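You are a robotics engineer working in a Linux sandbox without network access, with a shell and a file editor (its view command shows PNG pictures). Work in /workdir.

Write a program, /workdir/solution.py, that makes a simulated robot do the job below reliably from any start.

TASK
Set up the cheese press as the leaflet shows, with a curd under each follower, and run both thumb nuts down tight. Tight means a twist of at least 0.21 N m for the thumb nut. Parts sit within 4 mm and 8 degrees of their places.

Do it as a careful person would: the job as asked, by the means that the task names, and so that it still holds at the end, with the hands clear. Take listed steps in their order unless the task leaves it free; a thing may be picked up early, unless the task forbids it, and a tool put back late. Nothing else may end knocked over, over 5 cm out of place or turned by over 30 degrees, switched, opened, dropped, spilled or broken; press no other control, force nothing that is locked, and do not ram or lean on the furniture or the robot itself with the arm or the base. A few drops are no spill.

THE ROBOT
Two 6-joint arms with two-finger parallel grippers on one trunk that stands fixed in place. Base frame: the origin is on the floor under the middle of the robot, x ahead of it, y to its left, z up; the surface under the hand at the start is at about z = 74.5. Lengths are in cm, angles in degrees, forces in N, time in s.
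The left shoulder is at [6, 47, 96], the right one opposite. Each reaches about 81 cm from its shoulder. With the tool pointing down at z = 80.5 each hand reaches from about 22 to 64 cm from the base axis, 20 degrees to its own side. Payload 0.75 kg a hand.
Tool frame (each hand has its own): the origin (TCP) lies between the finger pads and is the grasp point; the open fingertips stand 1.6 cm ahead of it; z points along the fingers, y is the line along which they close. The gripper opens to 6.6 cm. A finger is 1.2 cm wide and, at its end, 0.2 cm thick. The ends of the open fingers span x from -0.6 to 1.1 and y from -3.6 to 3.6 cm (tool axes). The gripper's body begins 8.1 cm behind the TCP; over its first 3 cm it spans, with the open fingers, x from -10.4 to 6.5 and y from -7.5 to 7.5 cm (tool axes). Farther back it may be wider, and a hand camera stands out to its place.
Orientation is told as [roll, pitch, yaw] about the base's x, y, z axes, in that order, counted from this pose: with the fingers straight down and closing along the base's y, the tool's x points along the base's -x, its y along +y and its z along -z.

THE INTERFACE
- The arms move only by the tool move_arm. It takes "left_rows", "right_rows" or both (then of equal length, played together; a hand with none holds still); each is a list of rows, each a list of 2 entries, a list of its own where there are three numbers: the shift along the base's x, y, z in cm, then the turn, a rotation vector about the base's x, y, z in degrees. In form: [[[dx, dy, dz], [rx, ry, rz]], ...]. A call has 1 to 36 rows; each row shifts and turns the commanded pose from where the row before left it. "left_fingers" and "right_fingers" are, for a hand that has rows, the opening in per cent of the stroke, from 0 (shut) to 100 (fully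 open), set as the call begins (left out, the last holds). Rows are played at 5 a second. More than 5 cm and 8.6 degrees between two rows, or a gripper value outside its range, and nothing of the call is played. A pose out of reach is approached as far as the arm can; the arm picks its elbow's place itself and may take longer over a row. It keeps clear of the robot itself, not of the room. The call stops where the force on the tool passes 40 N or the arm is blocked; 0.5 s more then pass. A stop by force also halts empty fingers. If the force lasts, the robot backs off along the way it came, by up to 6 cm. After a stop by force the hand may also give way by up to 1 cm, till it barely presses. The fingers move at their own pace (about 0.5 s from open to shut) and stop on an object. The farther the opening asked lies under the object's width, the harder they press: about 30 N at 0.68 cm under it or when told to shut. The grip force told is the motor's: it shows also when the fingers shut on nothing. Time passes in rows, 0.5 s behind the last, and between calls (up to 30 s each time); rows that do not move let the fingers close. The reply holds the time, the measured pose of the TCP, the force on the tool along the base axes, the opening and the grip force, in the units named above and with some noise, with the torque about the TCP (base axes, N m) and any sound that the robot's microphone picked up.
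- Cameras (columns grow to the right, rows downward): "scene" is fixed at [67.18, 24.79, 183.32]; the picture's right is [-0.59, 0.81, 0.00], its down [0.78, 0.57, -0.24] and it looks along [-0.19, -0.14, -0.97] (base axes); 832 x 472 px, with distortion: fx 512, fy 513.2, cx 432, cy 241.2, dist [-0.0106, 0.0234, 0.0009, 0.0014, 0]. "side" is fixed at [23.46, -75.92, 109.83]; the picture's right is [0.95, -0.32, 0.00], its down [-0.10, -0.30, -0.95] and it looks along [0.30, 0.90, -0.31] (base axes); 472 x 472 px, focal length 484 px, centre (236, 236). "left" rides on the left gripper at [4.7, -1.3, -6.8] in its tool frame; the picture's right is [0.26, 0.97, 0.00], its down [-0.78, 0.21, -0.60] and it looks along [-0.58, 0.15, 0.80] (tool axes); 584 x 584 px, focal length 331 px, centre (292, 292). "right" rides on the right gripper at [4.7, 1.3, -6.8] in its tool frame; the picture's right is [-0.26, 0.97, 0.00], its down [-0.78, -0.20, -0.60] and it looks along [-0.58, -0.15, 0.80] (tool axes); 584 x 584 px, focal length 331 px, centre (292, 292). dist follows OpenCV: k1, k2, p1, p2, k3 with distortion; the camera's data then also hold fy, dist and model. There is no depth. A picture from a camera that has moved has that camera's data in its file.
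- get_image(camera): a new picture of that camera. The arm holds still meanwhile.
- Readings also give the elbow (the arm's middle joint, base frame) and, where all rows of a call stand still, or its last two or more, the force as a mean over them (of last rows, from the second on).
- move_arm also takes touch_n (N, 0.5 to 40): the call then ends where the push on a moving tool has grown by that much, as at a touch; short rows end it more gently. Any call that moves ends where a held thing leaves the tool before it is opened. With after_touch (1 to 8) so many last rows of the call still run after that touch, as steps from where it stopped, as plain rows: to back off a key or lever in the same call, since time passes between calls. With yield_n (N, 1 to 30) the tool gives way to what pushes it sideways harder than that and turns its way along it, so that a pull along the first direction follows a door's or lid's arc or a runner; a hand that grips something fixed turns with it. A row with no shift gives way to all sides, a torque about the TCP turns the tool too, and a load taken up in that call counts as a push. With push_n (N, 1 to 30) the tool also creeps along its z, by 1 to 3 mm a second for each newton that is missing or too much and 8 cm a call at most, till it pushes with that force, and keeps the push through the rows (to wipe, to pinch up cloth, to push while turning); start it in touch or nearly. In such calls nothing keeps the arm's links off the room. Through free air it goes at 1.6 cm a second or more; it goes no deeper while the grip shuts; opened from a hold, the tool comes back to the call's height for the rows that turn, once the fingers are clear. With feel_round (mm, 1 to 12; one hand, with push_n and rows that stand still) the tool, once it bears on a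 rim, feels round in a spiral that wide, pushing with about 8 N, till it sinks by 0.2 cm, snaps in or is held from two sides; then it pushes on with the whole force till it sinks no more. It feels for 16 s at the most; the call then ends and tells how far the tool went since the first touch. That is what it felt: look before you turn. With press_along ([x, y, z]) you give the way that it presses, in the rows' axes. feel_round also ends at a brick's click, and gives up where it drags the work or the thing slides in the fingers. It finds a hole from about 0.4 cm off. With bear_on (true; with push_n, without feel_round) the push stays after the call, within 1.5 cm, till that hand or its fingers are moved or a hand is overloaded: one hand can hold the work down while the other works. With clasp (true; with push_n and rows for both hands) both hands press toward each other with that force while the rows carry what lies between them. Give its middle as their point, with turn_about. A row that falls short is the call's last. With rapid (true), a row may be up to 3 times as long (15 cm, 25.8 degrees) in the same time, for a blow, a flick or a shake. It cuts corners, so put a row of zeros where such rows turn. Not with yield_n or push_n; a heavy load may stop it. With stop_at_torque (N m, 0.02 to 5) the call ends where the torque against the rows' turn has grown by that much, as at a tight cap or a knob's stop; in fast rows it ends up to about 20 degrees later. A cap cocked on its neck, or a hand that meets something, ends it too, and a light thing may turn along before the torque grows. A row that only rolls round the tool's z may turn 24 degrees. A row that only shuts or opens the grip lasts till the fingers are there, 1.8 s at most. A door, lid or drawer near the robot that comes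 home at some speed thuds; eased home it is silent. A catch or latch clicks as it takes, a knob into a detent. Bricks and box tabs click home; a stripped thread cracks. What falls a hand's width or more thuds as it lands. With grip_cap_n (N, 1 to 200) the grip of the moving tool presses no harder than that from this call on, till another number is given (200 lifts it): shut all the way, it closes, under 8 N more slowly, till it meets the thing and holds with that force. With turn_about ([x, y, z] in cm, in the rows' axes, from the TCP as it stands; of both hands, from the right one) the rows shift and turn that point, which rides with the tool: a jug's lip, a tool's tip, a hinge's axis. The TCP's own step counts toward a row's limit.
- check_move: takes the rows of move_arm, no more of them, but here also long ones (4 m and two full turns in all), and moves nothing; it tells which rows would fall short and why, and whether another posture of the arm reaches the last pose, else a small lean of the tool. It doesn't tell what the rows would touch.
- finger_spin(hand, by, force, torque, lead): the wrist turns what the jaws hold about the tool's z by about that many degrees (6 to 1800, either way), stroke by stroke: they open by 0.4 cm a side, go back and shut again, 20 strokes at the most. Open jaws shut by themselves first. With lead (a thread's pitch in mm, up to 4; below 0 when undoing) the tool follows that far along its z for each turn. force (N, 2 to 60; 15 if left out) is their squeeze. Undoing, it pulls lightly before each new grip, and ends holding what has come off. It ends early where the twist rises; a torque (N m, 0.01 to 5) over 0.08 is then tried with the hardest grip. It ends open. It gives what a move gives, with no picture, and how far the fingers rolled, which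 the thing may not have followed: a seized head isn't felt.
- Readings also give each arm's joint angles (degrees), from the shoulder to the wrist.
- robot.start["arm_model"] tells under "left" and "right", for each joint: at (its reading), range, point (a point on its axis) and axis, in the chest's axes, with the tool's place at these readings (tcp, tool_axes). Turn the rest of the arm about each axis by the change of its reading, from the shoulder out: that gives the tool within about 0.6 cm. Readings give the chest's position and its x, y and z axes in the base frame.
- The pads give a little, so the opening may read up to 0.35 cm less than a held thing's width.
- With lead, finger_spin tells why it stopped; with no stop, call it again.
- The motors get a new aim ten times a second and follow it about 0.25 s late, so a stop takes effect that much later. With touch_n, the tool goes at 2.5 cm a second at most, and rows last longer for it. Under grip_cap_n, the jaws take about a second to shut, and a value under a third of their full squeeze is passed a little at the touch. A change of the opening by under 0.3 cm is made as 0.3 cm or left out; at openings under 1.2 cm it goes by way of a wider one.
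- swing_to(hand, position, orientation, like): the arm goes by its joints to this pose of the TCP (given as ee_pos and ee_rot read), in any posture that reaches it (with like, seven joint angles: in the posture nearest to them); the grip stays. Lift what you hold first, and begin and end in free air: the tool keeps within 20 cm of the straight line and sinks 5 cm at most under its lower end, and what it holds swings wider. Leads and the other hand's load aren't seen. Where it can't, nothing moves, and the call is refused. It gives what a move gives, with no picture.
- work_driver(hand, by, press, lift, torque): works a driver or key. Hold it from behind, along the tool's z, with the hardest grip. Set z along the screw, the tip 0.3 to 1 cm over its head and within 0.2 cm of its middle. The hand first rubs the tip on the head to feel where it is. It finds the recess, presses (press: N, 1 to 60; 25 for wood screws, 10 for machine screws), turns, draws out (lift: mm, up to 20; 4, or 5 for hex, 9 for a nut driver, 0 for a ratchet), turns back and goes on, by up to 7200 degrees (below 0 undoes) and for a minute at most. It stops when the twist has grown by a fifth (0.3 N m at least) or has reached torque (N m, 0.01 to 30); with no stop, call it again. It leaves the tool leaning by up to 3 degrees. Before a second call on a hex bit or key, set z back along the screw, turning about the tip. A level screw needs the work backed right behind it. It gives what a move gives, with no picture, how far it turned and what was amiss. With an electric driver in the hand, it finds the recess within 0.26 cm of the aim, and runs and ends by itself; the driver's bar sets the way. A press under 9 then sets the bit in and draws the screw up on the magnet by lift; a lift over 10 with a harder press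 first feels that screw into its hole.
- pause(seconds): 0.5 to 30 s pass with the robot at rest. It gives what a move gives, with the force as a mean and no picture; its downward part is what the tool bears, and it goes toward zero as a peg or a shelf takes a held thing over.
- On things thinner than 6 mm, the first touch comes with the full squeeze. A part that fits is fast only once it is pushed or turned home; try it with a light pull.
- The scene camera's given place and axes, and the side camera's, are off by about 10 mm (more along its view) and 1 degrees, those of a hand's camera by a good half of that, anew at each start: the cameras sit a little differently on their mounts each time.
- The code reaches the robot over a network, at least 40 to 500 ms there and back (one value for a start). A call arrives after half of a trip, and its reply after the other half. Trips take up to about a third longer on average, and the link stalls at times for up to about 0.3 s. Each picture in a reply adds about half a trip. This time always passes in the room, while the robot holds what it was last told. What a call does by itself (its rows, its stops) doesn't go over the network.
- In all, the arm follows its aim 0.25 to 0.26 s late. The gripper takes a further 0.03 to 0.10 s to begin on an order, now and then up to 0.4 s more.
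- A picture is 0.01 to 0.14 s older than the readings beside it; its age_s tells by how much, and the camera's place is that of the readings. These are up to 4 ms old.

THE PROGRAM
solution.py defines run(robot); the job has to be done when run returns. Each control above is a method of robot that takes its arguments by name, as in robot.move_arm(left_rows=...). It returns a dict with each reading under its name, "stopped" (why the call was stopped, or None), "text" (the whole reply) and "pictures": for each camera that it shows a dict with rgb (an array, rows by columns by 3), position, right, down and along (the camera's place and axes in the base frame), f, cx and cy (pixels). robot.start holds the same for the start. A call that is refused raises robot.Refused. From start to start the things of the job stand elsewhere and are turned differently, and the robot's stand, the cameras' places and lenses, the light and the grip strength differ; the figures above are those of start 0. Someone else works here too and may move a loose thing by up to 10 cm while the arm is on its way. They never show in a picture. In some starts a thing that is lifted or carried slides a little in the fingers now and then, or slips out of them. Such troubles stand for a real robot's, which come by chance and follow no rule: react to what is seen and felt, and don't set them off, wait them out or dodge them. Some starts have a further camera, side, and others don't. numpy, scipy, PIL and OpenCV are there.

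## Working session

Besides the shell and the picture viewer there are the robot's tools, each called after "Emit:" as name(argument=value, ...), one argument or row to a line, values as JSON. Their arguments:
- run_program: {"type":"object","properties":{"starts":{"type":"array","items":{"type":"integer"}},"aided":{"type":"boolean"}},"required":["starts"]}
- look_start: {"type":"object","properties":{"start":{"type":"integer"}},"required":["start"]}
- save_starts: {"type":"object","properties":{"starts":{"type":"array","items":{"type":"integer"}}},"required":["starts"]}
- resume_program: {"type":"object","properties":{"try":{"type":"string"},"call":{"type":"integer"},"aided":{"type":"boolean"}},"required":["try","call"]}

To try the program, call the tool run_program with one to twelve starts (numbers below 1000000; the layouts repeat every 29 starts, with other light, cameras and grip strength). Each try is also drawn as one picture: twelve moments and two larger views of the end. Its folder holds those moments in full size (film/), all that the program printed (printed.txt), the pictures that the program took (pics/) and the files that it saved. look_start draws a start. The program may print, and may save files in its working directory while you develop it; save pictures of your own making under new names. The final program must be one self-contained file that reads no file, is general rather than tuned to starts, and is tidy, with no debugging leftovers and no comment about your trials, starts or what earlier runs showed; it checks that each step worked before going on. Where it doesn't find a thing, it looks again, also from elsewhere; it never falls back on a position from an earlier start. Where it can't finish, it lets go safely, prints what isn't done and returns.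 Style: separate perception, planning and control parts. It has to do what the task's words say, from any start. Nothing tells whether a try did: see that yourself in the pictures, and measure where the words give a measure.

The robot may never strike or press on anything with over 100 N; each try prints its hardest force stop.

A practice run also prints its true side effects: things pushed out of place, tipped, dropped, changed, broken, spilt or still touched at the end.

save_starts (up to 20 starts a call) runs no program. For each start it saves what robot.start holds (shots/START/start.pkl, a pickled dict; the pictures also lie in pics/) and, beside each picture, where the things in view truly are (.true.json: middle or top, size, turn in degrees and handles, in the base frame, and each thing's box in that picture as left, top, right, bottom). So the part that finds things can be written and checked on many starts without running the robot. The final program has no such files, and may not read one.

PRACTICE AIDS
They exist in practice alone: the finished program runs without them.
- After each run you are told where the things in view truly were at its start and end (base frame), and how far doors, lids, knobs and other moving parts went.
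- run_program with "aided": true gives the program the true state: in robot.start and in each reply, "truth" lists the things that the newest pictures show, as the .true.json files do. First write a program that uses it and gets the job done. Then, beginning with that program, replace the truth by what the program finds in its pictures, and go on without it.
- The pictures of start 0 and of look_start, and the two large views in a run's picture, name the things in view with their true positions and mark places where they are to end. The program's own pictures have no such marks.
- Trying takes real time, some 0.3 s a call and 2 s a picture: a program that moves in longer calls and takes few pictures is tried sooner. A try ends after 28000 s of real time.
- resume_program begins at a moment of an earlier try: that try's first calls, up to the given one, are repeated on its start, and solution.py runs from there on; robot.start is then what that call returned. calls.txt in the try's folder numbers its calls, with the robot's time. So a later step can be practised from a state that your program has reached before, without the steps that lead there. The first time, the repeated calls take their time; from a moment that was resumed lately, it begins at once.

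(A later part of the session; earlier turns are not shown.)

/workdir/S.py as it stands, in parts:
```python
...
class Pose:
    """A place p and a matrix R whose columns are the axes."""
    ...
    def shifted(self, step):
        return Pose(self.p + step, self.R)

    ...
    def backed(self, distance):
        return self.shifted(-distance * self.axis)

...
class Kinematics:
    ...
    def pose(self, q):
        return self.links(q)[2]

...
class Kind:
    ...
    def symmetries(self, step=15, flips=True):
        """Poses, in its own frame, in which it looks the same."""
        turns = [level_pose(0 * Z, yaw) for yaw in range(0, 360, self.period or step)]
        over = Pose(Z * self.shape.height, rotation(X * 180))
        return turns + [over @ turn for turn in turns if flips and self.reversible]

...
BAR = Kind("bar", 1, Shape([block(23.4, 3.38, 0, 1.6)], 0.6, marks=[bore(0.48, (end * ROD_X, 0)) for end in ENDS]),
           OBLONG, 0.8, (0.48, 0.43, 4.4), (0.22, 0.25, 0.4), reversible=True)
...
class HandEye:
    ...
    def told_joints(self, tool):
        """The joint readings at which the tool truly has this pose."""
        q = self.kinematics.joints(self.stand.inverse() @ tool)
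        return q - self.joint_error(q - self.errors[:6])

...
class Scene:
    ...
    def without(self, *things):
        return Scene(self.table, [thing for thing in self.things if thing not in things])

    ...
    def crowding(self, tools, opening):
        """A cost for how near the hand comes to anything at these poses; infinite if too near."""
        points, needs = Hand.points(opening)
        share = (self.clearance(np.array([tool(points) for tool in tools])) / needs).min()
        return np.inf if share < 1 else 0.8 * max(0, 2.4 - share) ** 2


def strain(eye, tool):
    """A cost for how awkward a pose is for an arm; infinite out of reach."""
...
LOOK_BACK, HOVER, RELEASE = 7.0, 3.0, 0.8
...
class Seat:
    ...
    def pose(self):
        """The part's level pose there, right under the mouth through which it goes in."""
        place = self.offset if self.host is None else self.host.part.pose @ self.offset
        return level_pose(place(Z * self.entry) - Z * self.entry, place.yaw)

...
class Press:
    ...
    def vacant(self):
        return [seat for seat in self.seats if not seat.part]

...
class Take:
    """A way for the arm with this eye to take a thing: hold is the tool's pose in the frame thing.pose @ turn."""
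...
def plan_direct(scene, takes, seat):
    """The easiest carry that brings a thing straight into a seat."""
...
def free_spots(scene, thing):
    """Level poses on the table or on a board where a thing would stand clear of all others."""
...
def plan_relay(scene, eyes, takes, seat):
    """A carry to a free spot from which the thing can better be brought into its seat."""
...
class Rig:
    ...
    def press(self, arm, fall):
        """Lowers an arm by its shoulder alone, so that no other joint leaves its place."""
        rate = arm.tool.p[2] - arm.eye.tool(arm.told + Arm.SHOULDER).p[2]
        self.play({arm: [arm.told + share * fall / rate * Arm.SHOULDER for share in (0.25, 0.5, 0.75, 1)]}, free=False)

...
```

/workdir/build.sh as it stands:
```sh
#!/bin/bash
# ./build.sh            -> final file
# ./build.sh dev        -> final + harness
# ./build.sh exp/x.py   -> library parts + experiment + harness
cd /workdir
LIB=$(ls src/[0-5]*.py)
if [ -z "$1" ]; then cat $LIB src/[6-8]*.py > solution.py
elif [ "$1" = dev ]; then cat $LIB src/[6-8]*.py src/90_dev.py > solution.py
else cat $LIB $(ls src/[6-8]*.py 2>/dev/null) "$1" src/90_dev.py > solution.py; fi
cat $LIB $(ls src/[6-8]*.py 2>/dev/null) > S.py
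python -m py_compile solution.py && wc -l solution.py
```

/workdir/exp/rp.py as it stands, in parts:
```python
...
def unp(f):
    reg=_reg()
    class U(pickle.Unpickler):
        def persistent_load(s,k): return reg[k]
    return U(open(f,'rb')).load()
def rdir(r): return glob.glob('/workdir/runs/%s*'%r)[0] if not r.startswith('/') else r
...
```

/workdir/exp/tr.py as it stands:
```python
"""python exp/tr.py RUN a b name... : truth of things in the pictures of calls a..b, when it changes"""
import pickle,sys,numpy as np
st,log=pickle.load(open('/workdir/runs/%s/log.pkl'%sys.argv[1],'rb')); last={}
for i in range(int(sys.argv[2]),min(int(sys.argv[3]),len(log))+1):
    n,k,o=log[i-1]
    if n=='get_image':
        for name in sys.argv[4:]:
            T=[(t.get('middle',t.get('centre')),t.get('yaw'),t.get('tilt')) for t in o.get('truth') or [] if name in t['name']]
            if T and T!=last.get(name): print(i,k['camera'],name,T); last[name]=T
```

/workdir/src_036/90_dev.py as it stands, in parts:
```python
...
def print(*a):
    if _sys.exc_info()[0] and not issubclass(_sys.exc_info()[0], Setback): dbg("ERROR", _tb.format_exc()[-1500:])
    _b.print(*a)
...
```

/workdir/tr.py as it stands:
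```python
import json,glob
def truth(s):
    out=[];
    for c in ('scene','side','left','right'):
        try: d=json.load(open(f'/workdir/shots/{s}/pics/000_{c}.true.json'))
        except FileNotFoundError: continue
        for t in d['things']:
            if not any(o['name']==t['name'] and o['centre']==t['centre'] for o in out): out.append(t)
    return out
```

```bash
cd /workdir; export OMP_NUM_THREADS=1; python - <<'E'
from tr import truth
for s in range(29):
    T=truth(s)
    b=[t for t in T if t['name']=='press bar']
    bd=[t for t in T if t['name'].startswith('second')]
    print(s, [(t['centre'],t['yaw'],t['tilt'],t['foot_top_z']) for t in b], [(t['centre'][:2],t['yaw']) for t in bd])
E
for r in 033_start26 033_start2 035_start33; do echo == $r; grep -nE "bar|SETBACK" runs/$r/dev.txt | sed -E 's/ +/ /g' | cut -c1-160 | head -24; done
```

```text
0 [([63.2, -17.9, 77.1], -85.0, 0, [76.3, 77.9])] [([53.0, -18.8], -85.0)]
1 [([63.1, -25.6, 77.1], -93.0, 0, [76.3, 77.9])] [([52.9, -25.2], -93.0)]
2 [([66.0, -32.8, 76.8], 99.0, 7, [74.7, 79.0])] [([53.5, -24.0], -90.0)]
3 [([63.8, -24.0, 77.1], -90.0, 0, [76.3, 77.9])] [([53.5, -24.0], -90.0)]
4 [([65.9, -34.7, 76.5], 101.0, 6, [74.5, 78.6])] [([52.6, -23.0], -89.0)]
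5 [([64.6, -25.5, 77.1], 88.0, 0, [76.3, 77.9])] [([53.0, -23.9], -88.0)]
6 [([63.1, -31.4, 77.1], 93.0, 0, [76.3, 77.9])] [([53.5, -34.0], -90.0)]
7 [([68.8, -34.0, 77.1], -90.0, 0, [76.3, 77.9])] [([58.5, -34.0], -90.0)]
8 [([63.6, -24.1, 77.1], -92.0, 0, [76.3, 77.9])] [([53.3, -23.7], -92.0)]
9 [([69.2, -34.2, 76.8], 85.0, 7, [74.7, 78.9])] [([57.6, -24.9], -91.0)]
10 [([68.9, -20.6, 76.6], -129.0, 20, [74.5, 78.8])] [([54.2, -14.6], -90.0)]
11 [([61.8, -21.3, 77.1], -92.0, 0, [76.3, 77.9])] [([53.5, -24.0], -90.0)]
12 [([50.0, -31.2, 76.7], 176.0, 2, [75.5, 77.9])] [([53.1, -24.8], -94.0)]
13 [([68.8, -27.8, 76.6], 57.0, 24, [74.5, 78.8])] [([53.5, -24.0], -90.0)]
14 [([64.3, -13.2, 77.1], -89.0, 0, [76.3, 77.9])] [([54.0, -13.4], -89.0)]
15 [([63.8, -34.0, 77.1], -90.0, 0, [76.3, 77.9])] [([53.5, -34.0], -90.0)]
16 [([63.7, -26.5, 77.1], -100.0, 0, [76.3, 77.9])] [([53.1, -20.4], -91.0)]
17 [([63.8, -24.0, 77.1], -90.0, 0, [76.3, 77.9])] [([53.5, -24.0], -90.0)]
18 [([63.8, -24.0, 77.1], -90.0, 0, [76.3, 77.9])] [([53.5, -24.0], -90.0)]
19 [([63.5, -23.7, 77.1], -89.0, 0, [76.3, 77.9])] [([53.2, -24.0], -89.0)]
20 [([63.8, -24.0, 77.1], -90.0, 0, [76.3, 77.9])] [([53.5, -24.0], -90.0)]
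21 [([63.8, -24.0, 77.1], -90.0, 0, [76.3, 77.9])] [([53.5, -24.0], -90.0)]
22 [([68.8, -29.0, 77.1], -90.0, 0, [76.3, 77.9])] [([58.5, -29.0], -90.0)]
23 [([68.3, -24.1, 76.4], -67.0, 6, [74.5, 78.2])] [([53.5, -19.0], -90.0)]
24 [([63.8, -24.0, 77.1], -90.0, 0, [76.3, 77.9])] [([53.5, -24.0], -90.0)]
25 [([63.8, -24.0, 77.1], -90.0, 0, [76.3, 77.9])] [([53.5, -24.0], -90.0)]
26 [([68.3, -32.4, 76.0], -90.0, 27, [74.5, 77.5])] [([53.5, -24.0], -90.0)]
27 [([63.8, -19.0, 77.1], -90.0, 0, [76.3, 77.9])] [([53.5, -19.0], -90.0)]
28 [([62.5, -28.1, 77.1], -86.0, 0, [76.3, 77.9])] [([52.2, -28.8], -86.0)]
== 033_start26
13: identify bar [ 67. -32.25 74.5 ] -> [ 68.49 -32.41 75.97] 0.40
14: identify bar [ 69. -32.5 75.4] -> [ 68.48 -32.41 75.98] 0.40
15: identify bar [ 69. -26.25 74.5 ] -> None
16: identify bar [ 67.25 -30.25 74.5 ] -> None
17: identify bar [43.25 0.5 76.3 ] -> None
18: identify bar [29.5 22.5 75.4] -> None
19: identify bar [20.75 13.5 76.3 ] -> None
20: identify bar [ 60.75 -37.75 74.5 ] -> None
36: bar [ 68.48 -32.41 75.98] yaw 90 tilt 27 sup 0.40
41: bar's rests [ 53.66 -24. 75.31] yaw -90 tilt 0 sup 0.00
221:[251 539s] REACH right bar lean 41 roll 40 p [ 6.45 -0.54 1.44] cost 20.1 tool tilt 16
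222: fit#92 bar n1 sup 0.57 k0/2 moved [ 0.06 0.04 -0.03] turned [ 0.2 -0.3 0.3] tilt 26.5 at [ 68.54 -32.37 75.95]
223: fit#93 bar n2 sup 0.55 k0/2 moved [ 0.02 -0.01 -0.03] turned [-0. -0.1 -0. ] tilt 26.5 at [ 68.56 -32.38 75.92]
224: fit#94 bar n1 sup 0.56 k0/1 moved [ 0.01 -0.01 -0. ] turned [-0. -0. -0.] tilt 26.4 at [ 68.57 -32.39 75.92]
229: fit#95 bar n1 sup 0.33 k13/14 moved [0. 0. 0.24] turned [-0.1 2.7 -1.2] tilt 29.2 at [ 68.57 -32.42 78.43]
230:[263 568s] PUT bar lean 44 roll 43 p [ 6.42 -0.38 1.31] to [ 50. -46. 74.5] RELAY cost 3.7
232: fit#96 bar n1 sup 0.62 k8/14 moved [ 0.01 -0.61 -0.08] turned [ 0.5 0.3 -0.6] tilt 0.6 at [ 49.95 -46.63 75.22]
235:[270 586s] REACH right bar lean 10 roll 0 p [0.09 0. 2.03] cost 0.8 tool tilt 10
236: fit#97 bar n1 sup 0.41 k3/14 moved [ 0.04 -0.1 0.02] turned [ 0.6 -0.3 -0.1] tilt 1.0 at [ 49.99 -46.74 75.25]
237: fit#98 bar n2 sup 0.41 k2/14 moved [ 0.01 0.01 -0. ] turned [ 0.1 -0.1 0. ] tilt 1.1 at [ 50. -46.73 75.25]
238: fit#99 bar n1 sup 0.41 k5/13 moved [ 0. 0. -0.01] turned [-0. -0.1 0. ] tilt 1.1 at [ 50.01 -46.73 75.24]
242: fit#100 bar n1 sup 0.67 k0/2 moved [-0.01 0.04 0.05] turned [-0.1 -0.2 -0. ] tilt 0.9 at [ 49.92 -46.72 77.41]
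243:[281 609s] PUT bar lean 10 roll 0 p [ 0.12 -0.05 1.98] to [31.88 1.95 86.28] cost 0.2
244: fit#101 bar n1 sup 0.68 k0/2 moved [-0. -0.01 0. ] turned [-0.1 -0.1 -0. ] tilt 0.4 at [36.39 2.65 95.56]
== 033_start2
15: identify bar [ 65.25 -33.25 75.4 ] -> [ 66. -33.08 76.89] 0.62
31: bar [ 66. -33.08 76.89] yaw -81 tilt 7 sup 0.62
36: bar's rests [ 53.43 -24.34 75.42] yaw -90 tilt 0 sup 0.00
216:[240 507s] REACH right bar lean 11 roll 5 p [ 0.11 -0.09 1.88] cost 2.4 tool tilt 7
217: fit#92 bar n1 sup 0.66 k1/2 moved [-0.13 0.01 0.07] turned [-0. -0. 0.] tilt 6.7 at [ 65.87 -33.07 76.96]
218: fit#93 bar n2 sup 0.68 k0/2 moved [-0. -0.01 -0.02] turned [-0. 0. 0.] tilt 6.7 at [ 65.87 -33.08 76.94]
219: fit#94 bar n1 sup 0.71 k0/1 moved [ 0. -0.02 -0.02] turned [-0. 0. -0.] tilt 6.7 at [ 65.87 -33.09 76.92]
223: fit#95 bar n1 sup 0.76 k0/2 moved [-0.05 -0.03 0.02] turned [0.1 0.1 0. ] tilt 6.8 at [ 65.59 -33.13 78.97]
224:[251 531s] PUT bar lean 11 roll 5 p [ 0.09 -0.03 1.71] to [35.79 1.14 86.33] cost 1.7
225: fit#96 bar n1 sup 0.76 k0/2 moved [ 0. 0.01 -0.01] turned [ 0.1 0. -0. ] tilt 0.4 at [39.67 -1.11 95.81]
227: fit#98 bar n1 sup 0.81 k0/2 moved [ 0. 0. -0.] turned [0.1 0.1 0. ] tilt 0.4 at [35.85 1.09 95.68]
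229: fit#100 bar n1 sup 0.82 k0/2 moved [0. 0. 0.] turned [ 0. 0.1 -0. ] tilt 0.4 at [35.67 1.02 93.67]
235: fit#103 bar n1 sup 0.74 k1/2 moved [-0.06 0.03 0.29] turned [0. 0.2 0.2] tilt 0.2 at [35.75 1.15 87.42]
468:[553 1168s] SETBACK the thumb nut has been moved
== 035_start33
13: identify bar [ 66.5 -34.5 74.5] -> [ 66.73 -34.36 76.52] 0.59
29: bar [ 66.73 -34.36 76.52] yaw -79 tilt 6 sup 0.59
34: bar's rests [ 53.44 -22.63 75.31] yaw -89 tilt 0 sup 0.00
238:[296 654s] REACH right bar lean 10 roll -10 p [0.3 0.21 1.98] cost 2.8 tool tilt 12
239: fit#101 bar n1 sup 0.57 k0/2 moved [ 0.03 0.1 -0.05] turned [0.2 0.6 0.2] tilt 6.1 at [ 66.76 -34.26 76.47]
240: fit#102 bar n2 sup 0.56 k0/2 moved [-0. 0.02 -0.02] turned [0.1 0.1 0.1] tilt 6.2 at [ 66.76 -34.25 76.45]
241: fit#103 bar n1 sup 0.55 k2/13 moved [-0. 0.01 0.01] turned [0. 0.1 0. ] tilt 6.2 at [ 66.76 -34.24 76.46]
245: fit#104 bar n1 sup 0.74 k13/14 moved [-0.01 -0.07 0.06] turned [ 1.6 -8.7 -1. ] tilt 10.2 at [ 66.93 -34.4 78.49]
246:[308 683s] SETBACK no arm can bring a bar to its place
248:[309 687s] PUT bar lean 1 roll -1 p [0.27 0.01 2.09] to [ 62. -42. 74.5] RELAY cost 0.0
250: fit#105 bar n1 sup 0.64 k0/2 moved [ 0.07 -0.02 -0.03] turned [0.1 0. 0.1] tilt 0.1 at [ 62.06 -42.03 75.27]
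253: fit#107 bar n6 sup 0.73 k1/2 moved [-0.14 0.01 0.14] turned [-1. -0.4 -0.1] tilt 1.0 at [ 61.92 -42.02 75.41]
271: bar [ 61.92 -42.02 75.41] yaw 30 tilt 1 sup 0.59
276: bar's rests [ 53.44 -22.63 75.31] yaw -89 tilt 0 sup 0.00
282:[357 811s] REACH right bar lean 10 roll 0 p [0.11 0. 1.89] cost 0.3 tool tilt 10
283: fit#114 bar n1 sup 0.75 k1/2 moved [ 0.35 0.13 -0.39] turned [1.1 0.1 0. ] tilt 0.4 at [ 62.27 -41.89 75.03]
284: fit#115 bar n2 sup 0.65 k0/2 moved [-0.01 -0. 0.03] turned [ 0. -0.1 -0. ] tilt 0.4 at [ 62.27 -41.89 75.06]
285: fit#116 bar n1 sup 0.57 k0/1 moved [ 0. -0. 0.04] turned [-0. -0. 0.] tilt 0.4 at [ 62.27 -41.89 75.1 ]
290: fit#117 bar n1 sup 0.70 k13/14 moved [-0.23 -0.1 0.36] turned [-0.6 0.2 -0.1] tilt 0.6 at [ 62.13 -42.17 77.43]
291:[370 831s] PUT bar lean 11 roll 0 p [ 0.47 -0.03 1.71] to [30.07 4.86 86. ] cost 0.3
292: fit#118 bar n1 sup 0.72 k0/2 moved [-0. 0.01 0. ] turned [-0.1 0.1 -0. ] tilt 0.3 at [30.04 4.66 95.67]
294: fit#120 bar n1 sup 0.67 k1/2 moved [-0.01 -0.01 0.02] turned [-0.2 0.8 -0.1] tilt 0.8 at [30.09 4.94 93.4 ]
300: fit#123 bar n1 sup 0.62 k0/2 moved [0.09 0.12 0.08] turned [ 0.5 -0. -0.1] tilt 0.5 at [30.21 5.13 86.87]
```

```bash
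cd /workdir; ls runs | head -80 | tr '\n' ' '; du -sh runs; df -h . | tail -1; grep -n "" runs/036_start84/calls.txt | sed -n 1,5p; wc -l runs/036_start84/calls.txt
```

```text
003_start5 004_start0 005_start0 006_start0 006_start1 006_start19 007_start1 008_start1 009_start1 010_start0 011_start0 011_start1 011_start10 011_start12 011_start13 011_start14 011_start16 011_start2 011_start23 011_start27 011_start4 011_start9 012_start0 012_start16 013_start0 014_start0 015_start0 016_start0 017_start0 018_start0 019_start0 020_start0 021_start0 022_start0 023_start0 024_start0 025_start0 026_start0 027_start1 027_start2 027_start3 027_start4 027_start5 027_start6 028_start10 028_start11 028_start12 028_start13 028_start14 028_start15 028_start2 028_start5 028_start6 028_start7 028_start8 028_start9 029_start12 030_start12 031_start0 031_start12 031_start15 031_start16 031_start17 031_start2 031_start22 031_start23 031_start26 031_start5 031_start8 031_start9 032_start12 033_start0 033_start15 033_start16 033_start17 033_start2 033_start22 033_start23 033_start26 033_start27 11G	runs
/dev/vda        252G   12G   70G  15% /
1:1 0.9 s swing_to
2:2 1.8 s swing_to
3:3 6.9 s move_arm
4:4 7.2 s get_image
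5:5 7.5 s get_image
818 runs/036_start84/calls.txt
```

```bash
cd /workdir; ls runs/036_start84/pics/*.png | wc -l; awk '{print}' runs/036_start84/calls.txt | sed -n 235,310p | tr '\n' ';'; ls runs/036_start84/pics/*.png | sed -n 95,135p | xargs -n1 basename | tr '\n' ' '; sed -n 221,231p runs/033_start26/dev.txt
```

```text
399
235 536.5 s move_arm;236 538.8 s move_arm;237 540.0 s move_arm;238 542.5 s move_arm;239 542.7 s get_image;240 550.5 s move_arm;241 550.7 s get_image;242 553.8 s move_arm;243 554.0 s get_image;244 557.0 s move_arm;245 558.5 s move_arm;246 560.1 s move_arm;247 561.8 s move_arm;248 563.4 s move_arm;249 565.0 s move_arm;250 567.2 s move_arm;251 568.4 s move_arm;252 571.3 s move_arm;253 572.4 s move_arm;254 572.6 s get_image;255 574.9 s move_arm;256 579.1 s move_arm;257 579.3 s get_image;258 581.9 s move_arm;259 582.1 s get_image;260 584.2 s move_arm;261 586.1 s move_arm;262 588.5 s move_arm;263 590.1 s move_arm;264 592.4 s move_arm;265 592.6 s get_image;266 601.3 s move_arm;267 601.5 s get_image;268 604.4 s move_arm;269 604.6 s get_image;270 607.3 s move_arm;271 608.9 s move_arm;272 610.4 s move_arm;273 612.0 s move_arm;274 613.5 s move_arm;275 615.1 s move_arm;276 616.6 s move_arm;277 618.2 s move_arm;278 619.7 s move_arm;279 621.3 s move_arm;280 622.9 s move_arm;281 624.4 s move_arm;282 625.9 s move_arm;283 628.1 s move_arm;284 629.0 s move_arm;285 632.0 s move_arm;286 633.2 s move_arm;287 633.5 s get_image;288 651.3 s move_arm;289 658.1 s move_arm;290 658.4 s get_image;291 660.8 s move_arm;292 661.0 s get_image;293 662.6 s move_arm;294 664.7 s move_arm;295 666.3 s move_arm;296 668.7 s move_arm;297 670.2 s move_arm;298 671.8 s move_arm;299 673.5 s move_arm;300 674.6 s move_arm;301 677.0 s move_arm;302 679.3 s move_arm;303 684.1 s move_arm;304 685.8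 s move_arm;305 689.5 s move_arm;306 690.0 s get_image;307 690.3 s get_image;308 694.0 s move_arm;309 694.2 s get_image;310 694.5 s get_image;360_left.png 361_right.png 363_left.png 364_right.png 367_left.png 368_right.png 370_left.png 371_right.png 373_left.png 374_right.png 376_left.png 377_right.png 379_left.png 380_right.png 382_left.png 383_right.png 385_left.png 386_right.png 391_right.png 395_left.png 396_right.png 398_left.png 399_right.png 402_left.png 403_right.png 405_left.png 406_right.png 409_left.png 410_right.png 412_left.png 413_right.png 415_left.png 416_right.png 418_left.png 419_right.png 422_left.png 423_right.png 425_left.png 426_right.png 428_left.png 429_right.png [251 539s] REACH right bar lean 41 roll 40 p [ 6.45 -0.54  1.44] cost 20.1 tool tilt 16
    fit#92 bar       n1 sup 0.57 k0/2 moved [ 0.06  0.04 -0.03] turned [ 0.2 -0.3  0.3] tilt 26.5 at [ 68.54 -32.37  75.95]
    fit#93 bar       n2 sup 0.55 k0/2 moved [ 0.02 -0.01 -0.03] turned [-0.  -0.1 -0. ] tilt 26.5 at [ 68.56 -32.38  75.92]
    fit#94 bar       n1 sup 0.56 k0/1 moved [ 0.01 -0.01 -0.  ] turned [-0. -0. -0.] tilt 26.4 at [ 68.57 -32.39  75.92]
    settle right: 0 calls, miss 0.15 -> 0.15 off [-0.01 -0.    0.34] rot [-0.  -0.1  0. ]
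    play [259 563s] right rows 6 free False at [ 68.45 -38.82  77.  ] off [0.08 0.01 0.31] F [-14.7, -0.6, 1.7]
    play [260 565s] right rows 1 free False at [ 68.41 -38.79  76.83] off [0.04 0.04 0.09] F [8.2, 1.0, 3.2]
    width [(3.42, 28.5)]
    fit#95 bar       n1 sup 0.33 k13/14 moved [0.   0.   0.24] turned [-0.1  2.7 -1.2] tilt 29.2 at [ 68.57 -32.42  78.43]
[263 568s] PUT bar lean 44 roll 43 p [ 6.42 -0.38  1.31] to [ 50.  -46.   74.5] RELAY cost 3.7
    play [266 580s] right rows 5 free False at [ 56.35 -46.44  77.14] off [-0.07 -0.05 -0.2 ] F [5.3, -1.1, -1.4]
```

```bash
cd /workdir; cat src/20_calibration.py | sed -n 1,110p; cat exp/ds.py | head -60; cat exp/ed.py
```

```text
# ======================================================================================
# PERCEPTION
# ======================================================================================

def told_camera(picture):
    """The pose of a picture's camera as the robot tells it."""
    axes = np.array([picture["right"], picture["down"], picture["along"]], float).T
    return Pose(picture["position"], Rotation.from_matrix(axes).as_matrix())


class View:
    """A hand camera's picture. The camera's axes are x right, y down, z along. held is what it shows in the fingers."""

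    def __init__(self, picture, eye, opening):
        self.rgb = np.asarray(picture["rgb"])
        self.f = vec(picture["f"], picture.get("fy", picture["f"]))
        self.centre = vec(picture["cx"], picture["cy"]) - 0.5
        self.size = vec(self.rgb.shape[1], self.rgb.shape[0])
        self.lens = np.c_[np.diag([*self.f, 0])[:, :2], [*self.centre, 1]]
        if np.any(picture.get("dist", 0)):
            self.rgb = cv2.undistort(self.rgb, self.lens, np.asarray(picture["dist"], float))
        self.eye, self.opening, self.held = eye, opening, []
        self.joints = eye.kinematics.joints(told_camera(picture) @ eye.told_mount.inverse())
        self.locate()

    def locate(self):
        """Works out where the tool and the camera truly were."""
        self.tool = self.eye.tool(self.joints)
        self.camera = self.tool @ self.eye.mount
        return self.camera

    def project(self, points):
        """Pixels of points; those behind the camera land far outside the picture."""
        local = self.camera.local(points)
        return local[..., :2] / np.maximum(local[..., 2:], 1e-3) * self.f + self.centre

    def inside(self, pixels, margin=0.0):
        return np.all((pixels >= margin) & (pixels <= self.size - 1 - margin), axis=-1)

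    def behind_fingers(self, points):
        return Hand.hides(self.tool.local(self.camera.p), self.tool.local(points), self.opening)

    def shows(self, points):
        return self.inside(self.project(points), 4) & ~self.behind_fingers(points)

    def flatten(self, image, corner, cell, size):
        """An image of this view laid on the level plane through corner; rows are y, columns x."""
        to_pixels = self.lens @ self.camera.R.T @ np.c_[cell * X, cell * Y, corner - self.camera.p]
        flat = cv2.warpPerspective(image, to_pixels, size, flags=cv2.INTER_LINEAR | cv2.WARP_INVERSE_MAP)
        flat[to_pixels[2, 0] * np.arange(size[0]) + to_pixels[2, 1] * np.arange(size[1])[:, None] < -to_pixels[2, 2]] = 0
        return flat


class HandEye:
    """How one arm's true joints, camera mount and stand differ from what its motors tell."""

    SPREAD = vec(2, 1, 1, 5, 3, 3, 0.6, 0.6, 0.8, 0.6, 0.6, 0.6, 0.1, 0.1, 0.1)

    def __init__(self, kinematics, told_mount):
        self.kinematics, self.told_mount = kinematics, told_mount
        self.errors = np.zeros(len(self.SPREAD))
        self.stand = Pose()

    def joint_error(self, q):
        """Offsets of the joints, and the sag of three of them under the arm's weight."""
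        shoulder, elbow, wrist = self.errors[12:]
        return self.errors[:6] + vec(0, shoulder, elbow, 0, wrist, 0) * Kinematics.leverage(q)

    def tool(self, told_joints):
        return self.stand @ self.kinematics.pose(told_joints + self.joint_error(told_joints))

    def told_joints(self, tool):
        """The joint readings at which the tool truly has this pose."""
        q = self.kinematics.joints(self.stand.inverse() @ tool)
        return q - self.joint_error(q - self.errors[:6])

    @property
    def mount(self):
        """The camera's true pose in the tool frame."""
        return Pose(self.told_mount.p + self.errors[6:9], rotation(self.errors[9:12]) @ self.told_mount.R)


def table_features(view, scale=10, extent=42):
    """Texture points of a view laid flat on the table: rays (camera axes) and descriptors."""
    corner = vec(*(view.camera.p + 0.4 * extent * view.camera.axis)[:2] - extent, TABLE_Z)
    flat = view.flatten(view.rgb, corner, 1 / scale, (2 * extent * scale,) * 2)
    lit = cv2.erode((cv2.blur(flat.max(2), (7, 7)) > 45).astype(np.uint8), np.ones((13, 13)))
    sift, grey = cv2.SIFT_create(2000, contrastThreshold=0.01), cv2.cvtColor(flat, cv2.COLOR_RGB2GRAY)
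    keys = list({key.pt: key for key in sift.detect(grey, lit) if key.size < 14}.values())
    for key in keys:
        key.angle = 0
    keys, found = sift.compute(grey, keys)
    if not keys:
        return np.zeros((0, 3)), np.zeros((0, 128), np.float32)
    places = corner + np.c_[(np.array([key.pt for key in keys]) - 0.25) / scale, np.zeros(len(keys))]
    return unit(view.camera.local(places)), unit(np.sqrt(found))


def match_pair(a, b, cameras, doubt):
    """Indices of the texture points that two views share, if the cameras are off by doubt at most."""
    (rays_a, looks_a), (rays_b, looks_b) = a, b
    world = [rays @ camera.R.T for rays, camera in zip((rays_a, rays_b), cameras)]
    places = [camera.p + w * (TABLE_Z + 0.5 - camera.p[2]) / w[:, 2:] for w, camera in zip(world, cameras)]
    i, j = np.nonzero(cdist(*places) < doubt + 2)
    apart = np.abs(unit(np.cross(world[0][i], world[1][j])) @ (cameras[0].p - cameras[1].p))
    i, j = i[apart < doubt], j[apart < doubt]
    if len(i) < 30:
        return i[:0], j[:0]
import sys,pickle,time; sys.path.insert(0,'/workdir')
from S import *
from tr import truth
np.set_printoptions(precision=2,suppress=True,linewidth=200)
def load(d):
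    sh=pickle.load(open(d+'/shots.pkl','rb')); er=pickle.load(open(d+'/errors.pkl','rb'))
    eyes=[HandEye(Kinematics((6,y,96)),None) for y in (47,-47)]
    for e,x in zip(eyes,er): e.errors=x; e.stand=Pose(er[2],er[3])
    V=[]
    for s in sh:
        e=eyes[int(s[0])]; e.told_mount=e.told_mount or e.kinematics.pose(s[1]).inverse()@told_camera(s[2]); v=View(s[2],e,s[3] if len(s)>3 else 6.6)
        v.tag=s[4] if len(s)>4 else 'survey'; v.hand=HANDS[int(s[0])]
        if len(s)>5: v.right=eyes[1].tool(s[5])
        V.append(v)
    return V
def sheet(ims,cols,out='/workdir/v/a.png'):
    h=max(i.shape[0] for i in ims); w=max(i.shape[1] for i in ims); cols=min(cols,len(ims)); rows=(len(ims)+cols-1)//cols
    m=np.zeros((rows*h,cols*w,3),np.uint8)
    for k,i in enumerate(ims): m[k//cols*h:k//cols*h+i.shape[0],k%cols*w:k%cols*w+i.shape[1]]=i
    cv2.imwrite(out,m[...,::-1])
def crop(v,p,rad,size=300,pts=(),cols=None):
    c=v.project(np.array(p,float)); r=rad*v.f[0]/norm(v.camera.p-p); s=size/2/r
    M=np.array([[-s,0,size/2+s*c[0]],[0,-s,size/2+s*c[1]]])
    im=cv2.warpAffine(v.rgb,M,(size,size),flags=cv2.INTER_CUBIC)
    for k,q in enumerate(pts):
        q=M@[*q,1]; cv2.circle(im,(int(q[0]*16),int(q[1]*16)),16,(255,0,0) if cols is None else tuple(int(x) for x in cols[k]),-1,cv2.LINE_AA,4)
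    return im
SH={'whey pan':PAN,'cheese mold':MOLD,'press spring':SPRING,'cheese curd':CURD,'follower':FOLLOWER,'thumb nut':NUT,'press bar':BAR,'cheese press base':BASE,'first cheese press parts board':BOARD,'second cheese press parts board':BOARD}
def tpose(t): return level_pose(vec(*t['centre'])-Z*t['size'][2]/2,t['yaw'])
def overlay(v,th,rad=None,size=310,others=(),at=None):
    p,_=visible_edges(v,th,others); return crop(v,th.middle if at is None else at,rad or th.shape.radius*1.15,size,v.project(th.pose(p)))
def rect(v,pose,z,hx,hy,res=40,grid=True):
    xs,ys=np.arange(-hx,hx,1/res),np.arange(hy,-hy,-1/res); P=np.stack([*np.meshgrid(xs,ys),np.full((len(ys),len(xs)),z)],-1)
    im=cv2.remap(v.rgb,v.project(pose(P)).astype(np.float32),None,cv2.INTER_CUBIC)
    if grid:
        for a in range(-int(hx),int(hx)+1):
            for b in range(-int(hy),int(hy)+1): cv2.circle(im,(int((a+hx)*res),int((hy-b)*res)),2 if a%5==0 and b%5==0 else 1,(0,0,255),-1)
    return im
def sub(f,a,b,n=1):
    import glob
    f=glob.glob('/workdir/src/%s*'%f)[0] if '/' not in f else f
    s=open(f).read(); assert a in s,(f,a); open(f,'w').write(s.replace(a,b,n))
def between(f,a,b,new):
    import glob
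    f=glob.glob('/workdir/src/%s*'%f)[0] if '/' not in f else f
    s=open(f).read(); i=s.index(a); j=s.index(b,i) if b else len(s); open(f,'w').write(s[:i]+new+s[j:])
```

```bash
cd /workdir; cat > solution.py <<'E'
def run(robot):
    s=robot.start
    print({k:s[k] for k in ("right_ee_pos","right_ee_rot","right_width","right_finger_force","right_contact_force")})
    o=robot.get_image(camera="right")
    print([t for t in o.get("truth",[]) if "bar" in t["name"]])
    o=robot.get_image(camera="scene")
E
```

```text
(no output)
```

Emit:
resume_program(
  try="036_start84",
  call=300,
  aided=true,
)

```text
start 84: the program ran to its end; ended at 675 s after 2 calls; force stops 0; side effects: cp bar is still touched; picture: runs/037_start84/film.png
truly, at the start (base frame, cm): cheese press base middle [48.0, 7.5, 83.3], turned -50.0 degrees; whey pan middle [66.1, 42.3, 76.3], turned -40.0 degrees; cheese mold middle [47.5, 44.8, 78.5], turned -85.0 degrees; cheese curd middle [51.6, -14.5, 77.5], turned 175.0 degrees; follower middle [36.2, -16.6, 76.7], turned -7.0 degrees; cheese mold middle [50.3, 35.4, 78.5], turned -90.0 degrees; cheese curd middle [55.5, -24.5, 77.5], turned -90.0 degrees; follower middle [44.1, -17.9, 77.7], turned -173.0 degrees; press bar middle [68.3, -32.4, 76.0], turned -90.0 degrees; press spring middle [49.4, 24.6, 77.0], turned -27.0 degrees; press spring middle [45.3, 23.9, 77.0], turned 40.0 degrees; thumb nut middle [53.3, -30.9, 76.3], turned 84.0 degrees; thumb nut middle [48.4, -36.6, 76.3], turned -162.0 degrees; second cheese press parts board middle [53.5, -24.0, 75.4], turned -90.0 degrees
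truly, at the end (base frame, cm): cheese press base middle [31.7, 1.9, 83.3], turned -79.0 degrees; whey pan middle [31.7, 2.0, 77.8], turned -79.0 degrees; cheese mold middle [31.0, 5.6, 80.4], turned 91.0 degrees; cheese curd middle [31.2, 5.5, 79.8], turned 112.0 degrees; follower middle [32.4, -1.6, 84.0], turned -39.0 degrees; cheese mold middle [32.3, -1.7, 80.4], turned -137.0 degrees; cheese curd middle [32.2, -1.9, 79.8], turned -69.0 degrees; follower middle [31.0, 5.5, 84.0], turned -67.0 degrees; press bar middle [68.8, -32.3, 76.2], turned -90.0 degrees; press spring middle [49.4, 24.6, 77.0], turned -27.0 degrees; press spring middle [45.3, 23.9, 77.0], turned 40.0 degrees; thumb nut middle [53.3, -30.9, 76.3], turned 84.0 degrees; thumb nut middle [48.4, -36.6, 76.3], turned -162.0 degrees; second cheese press parts board middle [53.5, -24.0, 75.4], turned -90.0 degrees; first cheese press parts board middle [53.8, 36.9, 75.6], turned -90.0 degrees
{'right_ee_pos': [68.35, -39.03, 76.95], 'right_ee_rot': [12.4, 12.0, -92.4], 'right_width': 2.32, 'right_finger_force': 0.0, 'right_contact_force': [-7.6, -0.6, 2.5]}
[{'name': 'press bar', 'centre': [68.8, -32.3, 76.2], 'size': [23.5, 3.4, 1.6], 'yaw': -90.0, 'tilt': 86, 'foot_top_z': [74.5, 78.0]}]
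```

```bash
cd /workdir; ./build.sh; for d in runs/02[78]_* runs/03[1356]_*; do if [ -f $d/printed.txt ]; then n=$(grep -ciE "left the|leaves|slip|not in the fingers|has left" $d/printed.txt); if [ $n -gt 0 ]; then echo "$d: $(grep -iE 'left the|leaves|slip|not in the fingers|has left' $d/printed.txt | cut -c1-110 | tr '\n' '|')"; fi; fi; done; ls -d runs/02[78]_* runs/03[1356]_* | wc -l
```

```text
2325 solution.py
runs/027_start6: Setback: a move was stopped in row 8 (left hand): the held thing left the tool; the commanded pose is now the |Setback: a move was stopped in row 6 (right hand): the held thing left the tool; the commanded pose is now the|
runs/028_start5: Setback: a move was stopped in row 11 (left hand): the held thing left the tool; the commanded pose is now the|
runs/028_start9: Setback: the whey pan is not in the fingers|Setback: the thumb nut is not in the fingers|
runs/031_start9: Setback: a move was stopped in row 7 (right hand): the held thing left the tool; the commanded pose is now the|
runs/033_start16: Setback: a move was stopped in row 5 (left hand): the held thing left the tool; the commanded pose is now the |
runs/033_start5: Setback: a move was stopped in row 8 (right hand): the held thing left the tool; the commanded pose is now the|
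runs/033_start9: Setback: a move was stopped in row 32 (left hand): the held thing left the tool; the commanded pose is now the|
runs/035_start32: Setback: a move was stopped in row 4 (left hand): the held thing left the tool; the commanded pose is now the |
runs/035_start46: Setback: the curd is not in the fingers|
runs/035_start47: Setback: a move was stopped in row 7 (left hand): the held thing left the tool; the commanded pose is now the |
runs/035_start49: Setback: the thumb nut is not in the fingers|
runs/036_start64: Setback: a move was stopped in row 12 (left hand): the held thing left the tool; the commanded pose is now the|
runs/036_start72: Setback: a move was stopped in row 2 (left hand): the held thing left the tool; the commanded pose is now the |
66
```

```bash
cd /workdir; export OMP_NUM_THREADS=1; grep -n "GRIPS\[\|\.release(\|Take(\|let_go\|clench\|self.grips\|\.risk" src/[0-8]*.py | cut -c1-190
```

```text
src/40_planning.py:91:        self.grasps = sorted((Grasp(self, *four) for four in choices), key=lambda grasp: grasp.risk)
src/40_planning.py:99:        self.risk = abs(roll) / 8 + (roll / 15) ** 2 + (slide / 3) ** 2
src/40_planning.py:152:        lowest = hold(Hand.points(GRIPS[self.kind].width + RELEASE)[0])[:, 2].min()
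src/40_planning.py:207:        self.cost, self.eye, self.thing, self.turn, self.hold, self.risk = cost, eye, thing, turn, hold, risk
src/40_planning.py:223:    grip, turns, takes, limit = GRIPS[thing.kind], thing.kind.symmetries(), [], np.inf
src/40_planning.py:225:        if grasp.risk < limit:
src/40_planning.py:226:            costs = [grasp.risk + strain(eye, thing.pose @ turn @ grasp.hold) for turn in turns]
src/40_planning.py:227:            cost, take = cheapest([(a + b, Take(0, eye, thing, turn, hold, grasp.risk))
src/40_planning.py:246:        way = [(seat.pose @ turn @ take.hold).shifted(Z * up) for up in np.linspace(seat.release(take.hold), seat.entry + HOVER, 6)]
src/40_planning.py:251:        return short_stroke + scene.without(take.thing).crowding(way + away, GRIPS[seat.kind].width + RELEASE)
src/40_planning.py:254:    cost, option = cheapest([(take.cost + (2 * take.risk if seat.host else 0) + 1.5 * strain(take.eye, at_entry @ turn @ take.hold), (take, turn))
src/40_planning.py:344:    takes = [Take(0, eye, nut, turn, hold, 0) for eye in eyes for turn in NUT.symmetries()]
src/45_base.py:28:        crowding = scene.crowding([take.tool], GRIPS[BASE].opening) + scene.without(base).crowding(there, GRIPS[BASE].opening)
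src/45_base.py:75:    holds = [[turn @ grasp.hold for grasp in GRIPS[BASE].grasps] for turn in BASE.symmetries()]
src/45_base.py:113:        return scene.crowding(ends, GRIPS[BASE].opening) + scene.without(base).crowding(along, GRIPS[BASE].opening)
src/60_skills.py:67:        arm, grip, planned = self.arm_of(take.eye), GRIPS[take.thing.kind], take.tool
src/60_skills.py:92:    def clench(self, arms, kind):
src/60_skills.py:93:        grip = GRIPS[kind]
src/60_skills.py:99:        if not all(self.grips(arm, kind) for arm in arms):
src/60_skills.py:105:        grip = GRIPS[kind]
src/60_skills.py:112:        self.clench([arm], thing.kind)
src/60_skills.py:114:        off_centre = arm.tool.local(thing.pose(take.hold(GRIPS[thing.kind].pad)))[1]
src/60_skills.py:118:        return Take(0, arm.eye, thing, Pose(), arm.hold, take.risk)
src/60_skills.py:147:            self.lower(arm, tool, seat.release(arm.hold))
src/60_skills.py:154:        self.let_go([arm], thing.kind)
src/60_skills.py:195:        depth = min(seat.entry - seat.release(arm.hold), 1.2)
src/60_skills.py:230:    def let_go(self, arms, kind):
src/60_skills.py:233:        self.rig.fingers(arms, GRIPS[kind].width + RELEASE)
src/60_skills.py:260:        nut, opening = seat.part, GRIPS[NUT].opening
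src/60_skills.py:266:        if not stopped and not self.grips(arm, NUT):
src/60_skills.py:284:        opening = GRIPS[NUT].opening
src/60_skills.py:321:            self.let_go([arm], arm.load.kind)
src/60_skills.py:328:            elif arm.load and self.grips(arm, arm.load.kind):
src/60_skills.py:330:                self.put(plan_set_down(self.scene, Take(0, arm.eye, arm.load, Pose(), arm.hold, 0)))
src/60_skills.py:341:        self.clench([arm], BASE)
src/60_skills.py:347:            self.let_go([arm], BASE)
src/60_skills.py:356:            self.reach(Take(0, arm.eye, base, Pose(), hold, 0))
src/60_skills.py:357:        self.clench(arms, BASE)
src/60_skills.py:373:            self.let_go(arms, BASE)
```

```bash
cd /workdir; export OMP_NUM_THREADS=1; ls runs/035_start33/ck_30*; cat > exp/q2.py <<'E'
from rp import *
k=unp(rdir('035_start33')+'/ck_308.pkl')
arm=k.rig.arms[1]; take=Take(0,arm.eye,arm.load,Pose(),arm.hold,1); sc=k.worker.scene; seat=k.worker.press.vacant()[0]; eyes=k.rig.eyes
print(arm.hold.p, 180-arm.hold.tilt, seat.kind.name, seat.pose.p, seat.pose.yaw)
print('direct',plan_direct(sc,[take],seat).cost)
for turn in BAR.symmetries(flips=False):
    way=[(seat.pose@turn@take.hold).shifted(Z*up) for up in np.linspace(0,seat.entry+HOVER,6)]
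    away=[way[0].backed(x) for x in (2,4,LOOK_BACK)]
    print('   ',[round(strain(arm.eye,w),1) for w in (way[0],way[-1],away[-1])],sc.without(take.thing).crowding(way+away,4.2), arm.eye.told_joints(way[-1]),arm.eye.told_joints(away[-1]))
t=time.time(); r=plan_relay(sc,eyes,[take],seat); print('relay',r.cost,r.seat and r.seat.pose.p,time.time()-t)
sp=list(free_spots(sc,take.thing)); print(len(sp)); print([(p.p[:2].tolist(),round(p.yaw)) for p,g in sp][::max(1,len(sp)//30)])
E
python exp/q2.py
```

```text
runs/035_start33/ck_308.pkl
[0.27 0.01 2.09] 1.2968291875684486 bar [30.07  4.97 85.99] -81.02231302277977
direct inf
    [0.9, inf, inf] 0.0 [ 66.34  58.52  12.08  -4.12 111.57 146.15] [ 66.2   56.5   19.5   -4.15 106.17 145.93]
    [0.5, inf, 2.8] 0.0 [ 67.4   58.5   12.08  -6.39 110.11 -33.57] [ 67.52  53.74  24.94  -6.33 102.02 -33.23]
relay 1.0272656602021462 [ 28.  -22.   74.5] 1.908829689025879
433
[([38.0, -44.0], 0), ([42.0, -40.0], 0), ([48.0, -48.0], 0), ([52.0, -50.0], 0), ([52.0, 14.0], 0), ([54.0, 4.0], 0), ([54.0, 44.0], 0), ([56.0, 8.0], 0), ([60.0, -44.0], 0), ([48.0, -44.0], 30), ([52.0, 38.0], 30), ([56.0, 0.0], 30), ([62.0, -44.0], 30), ([32.0, 44.0], 60), ([48.0, 6.0], 60), ([58.0, 8.0], 60), ([28.0, 38.0], 90), ([30.0, -26.0], 90), ([32.0, -38.0], 90), ([32.0, 50.0], 90), ([34.0, 48.0], 90), ([36.0, 46.0], 90), ([54.0, 6.0], 90), ([62.0, 34.0], 90), ([36.0, -38.0], 120), ([52.0, 4.0], 120), ([58.0, 4.0], 120), ([40.0, -40.0], 150), ([50.0, 8.0], 150), ([54.0, -18.0], 150), ([56.0, 2.0], 150)]
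```

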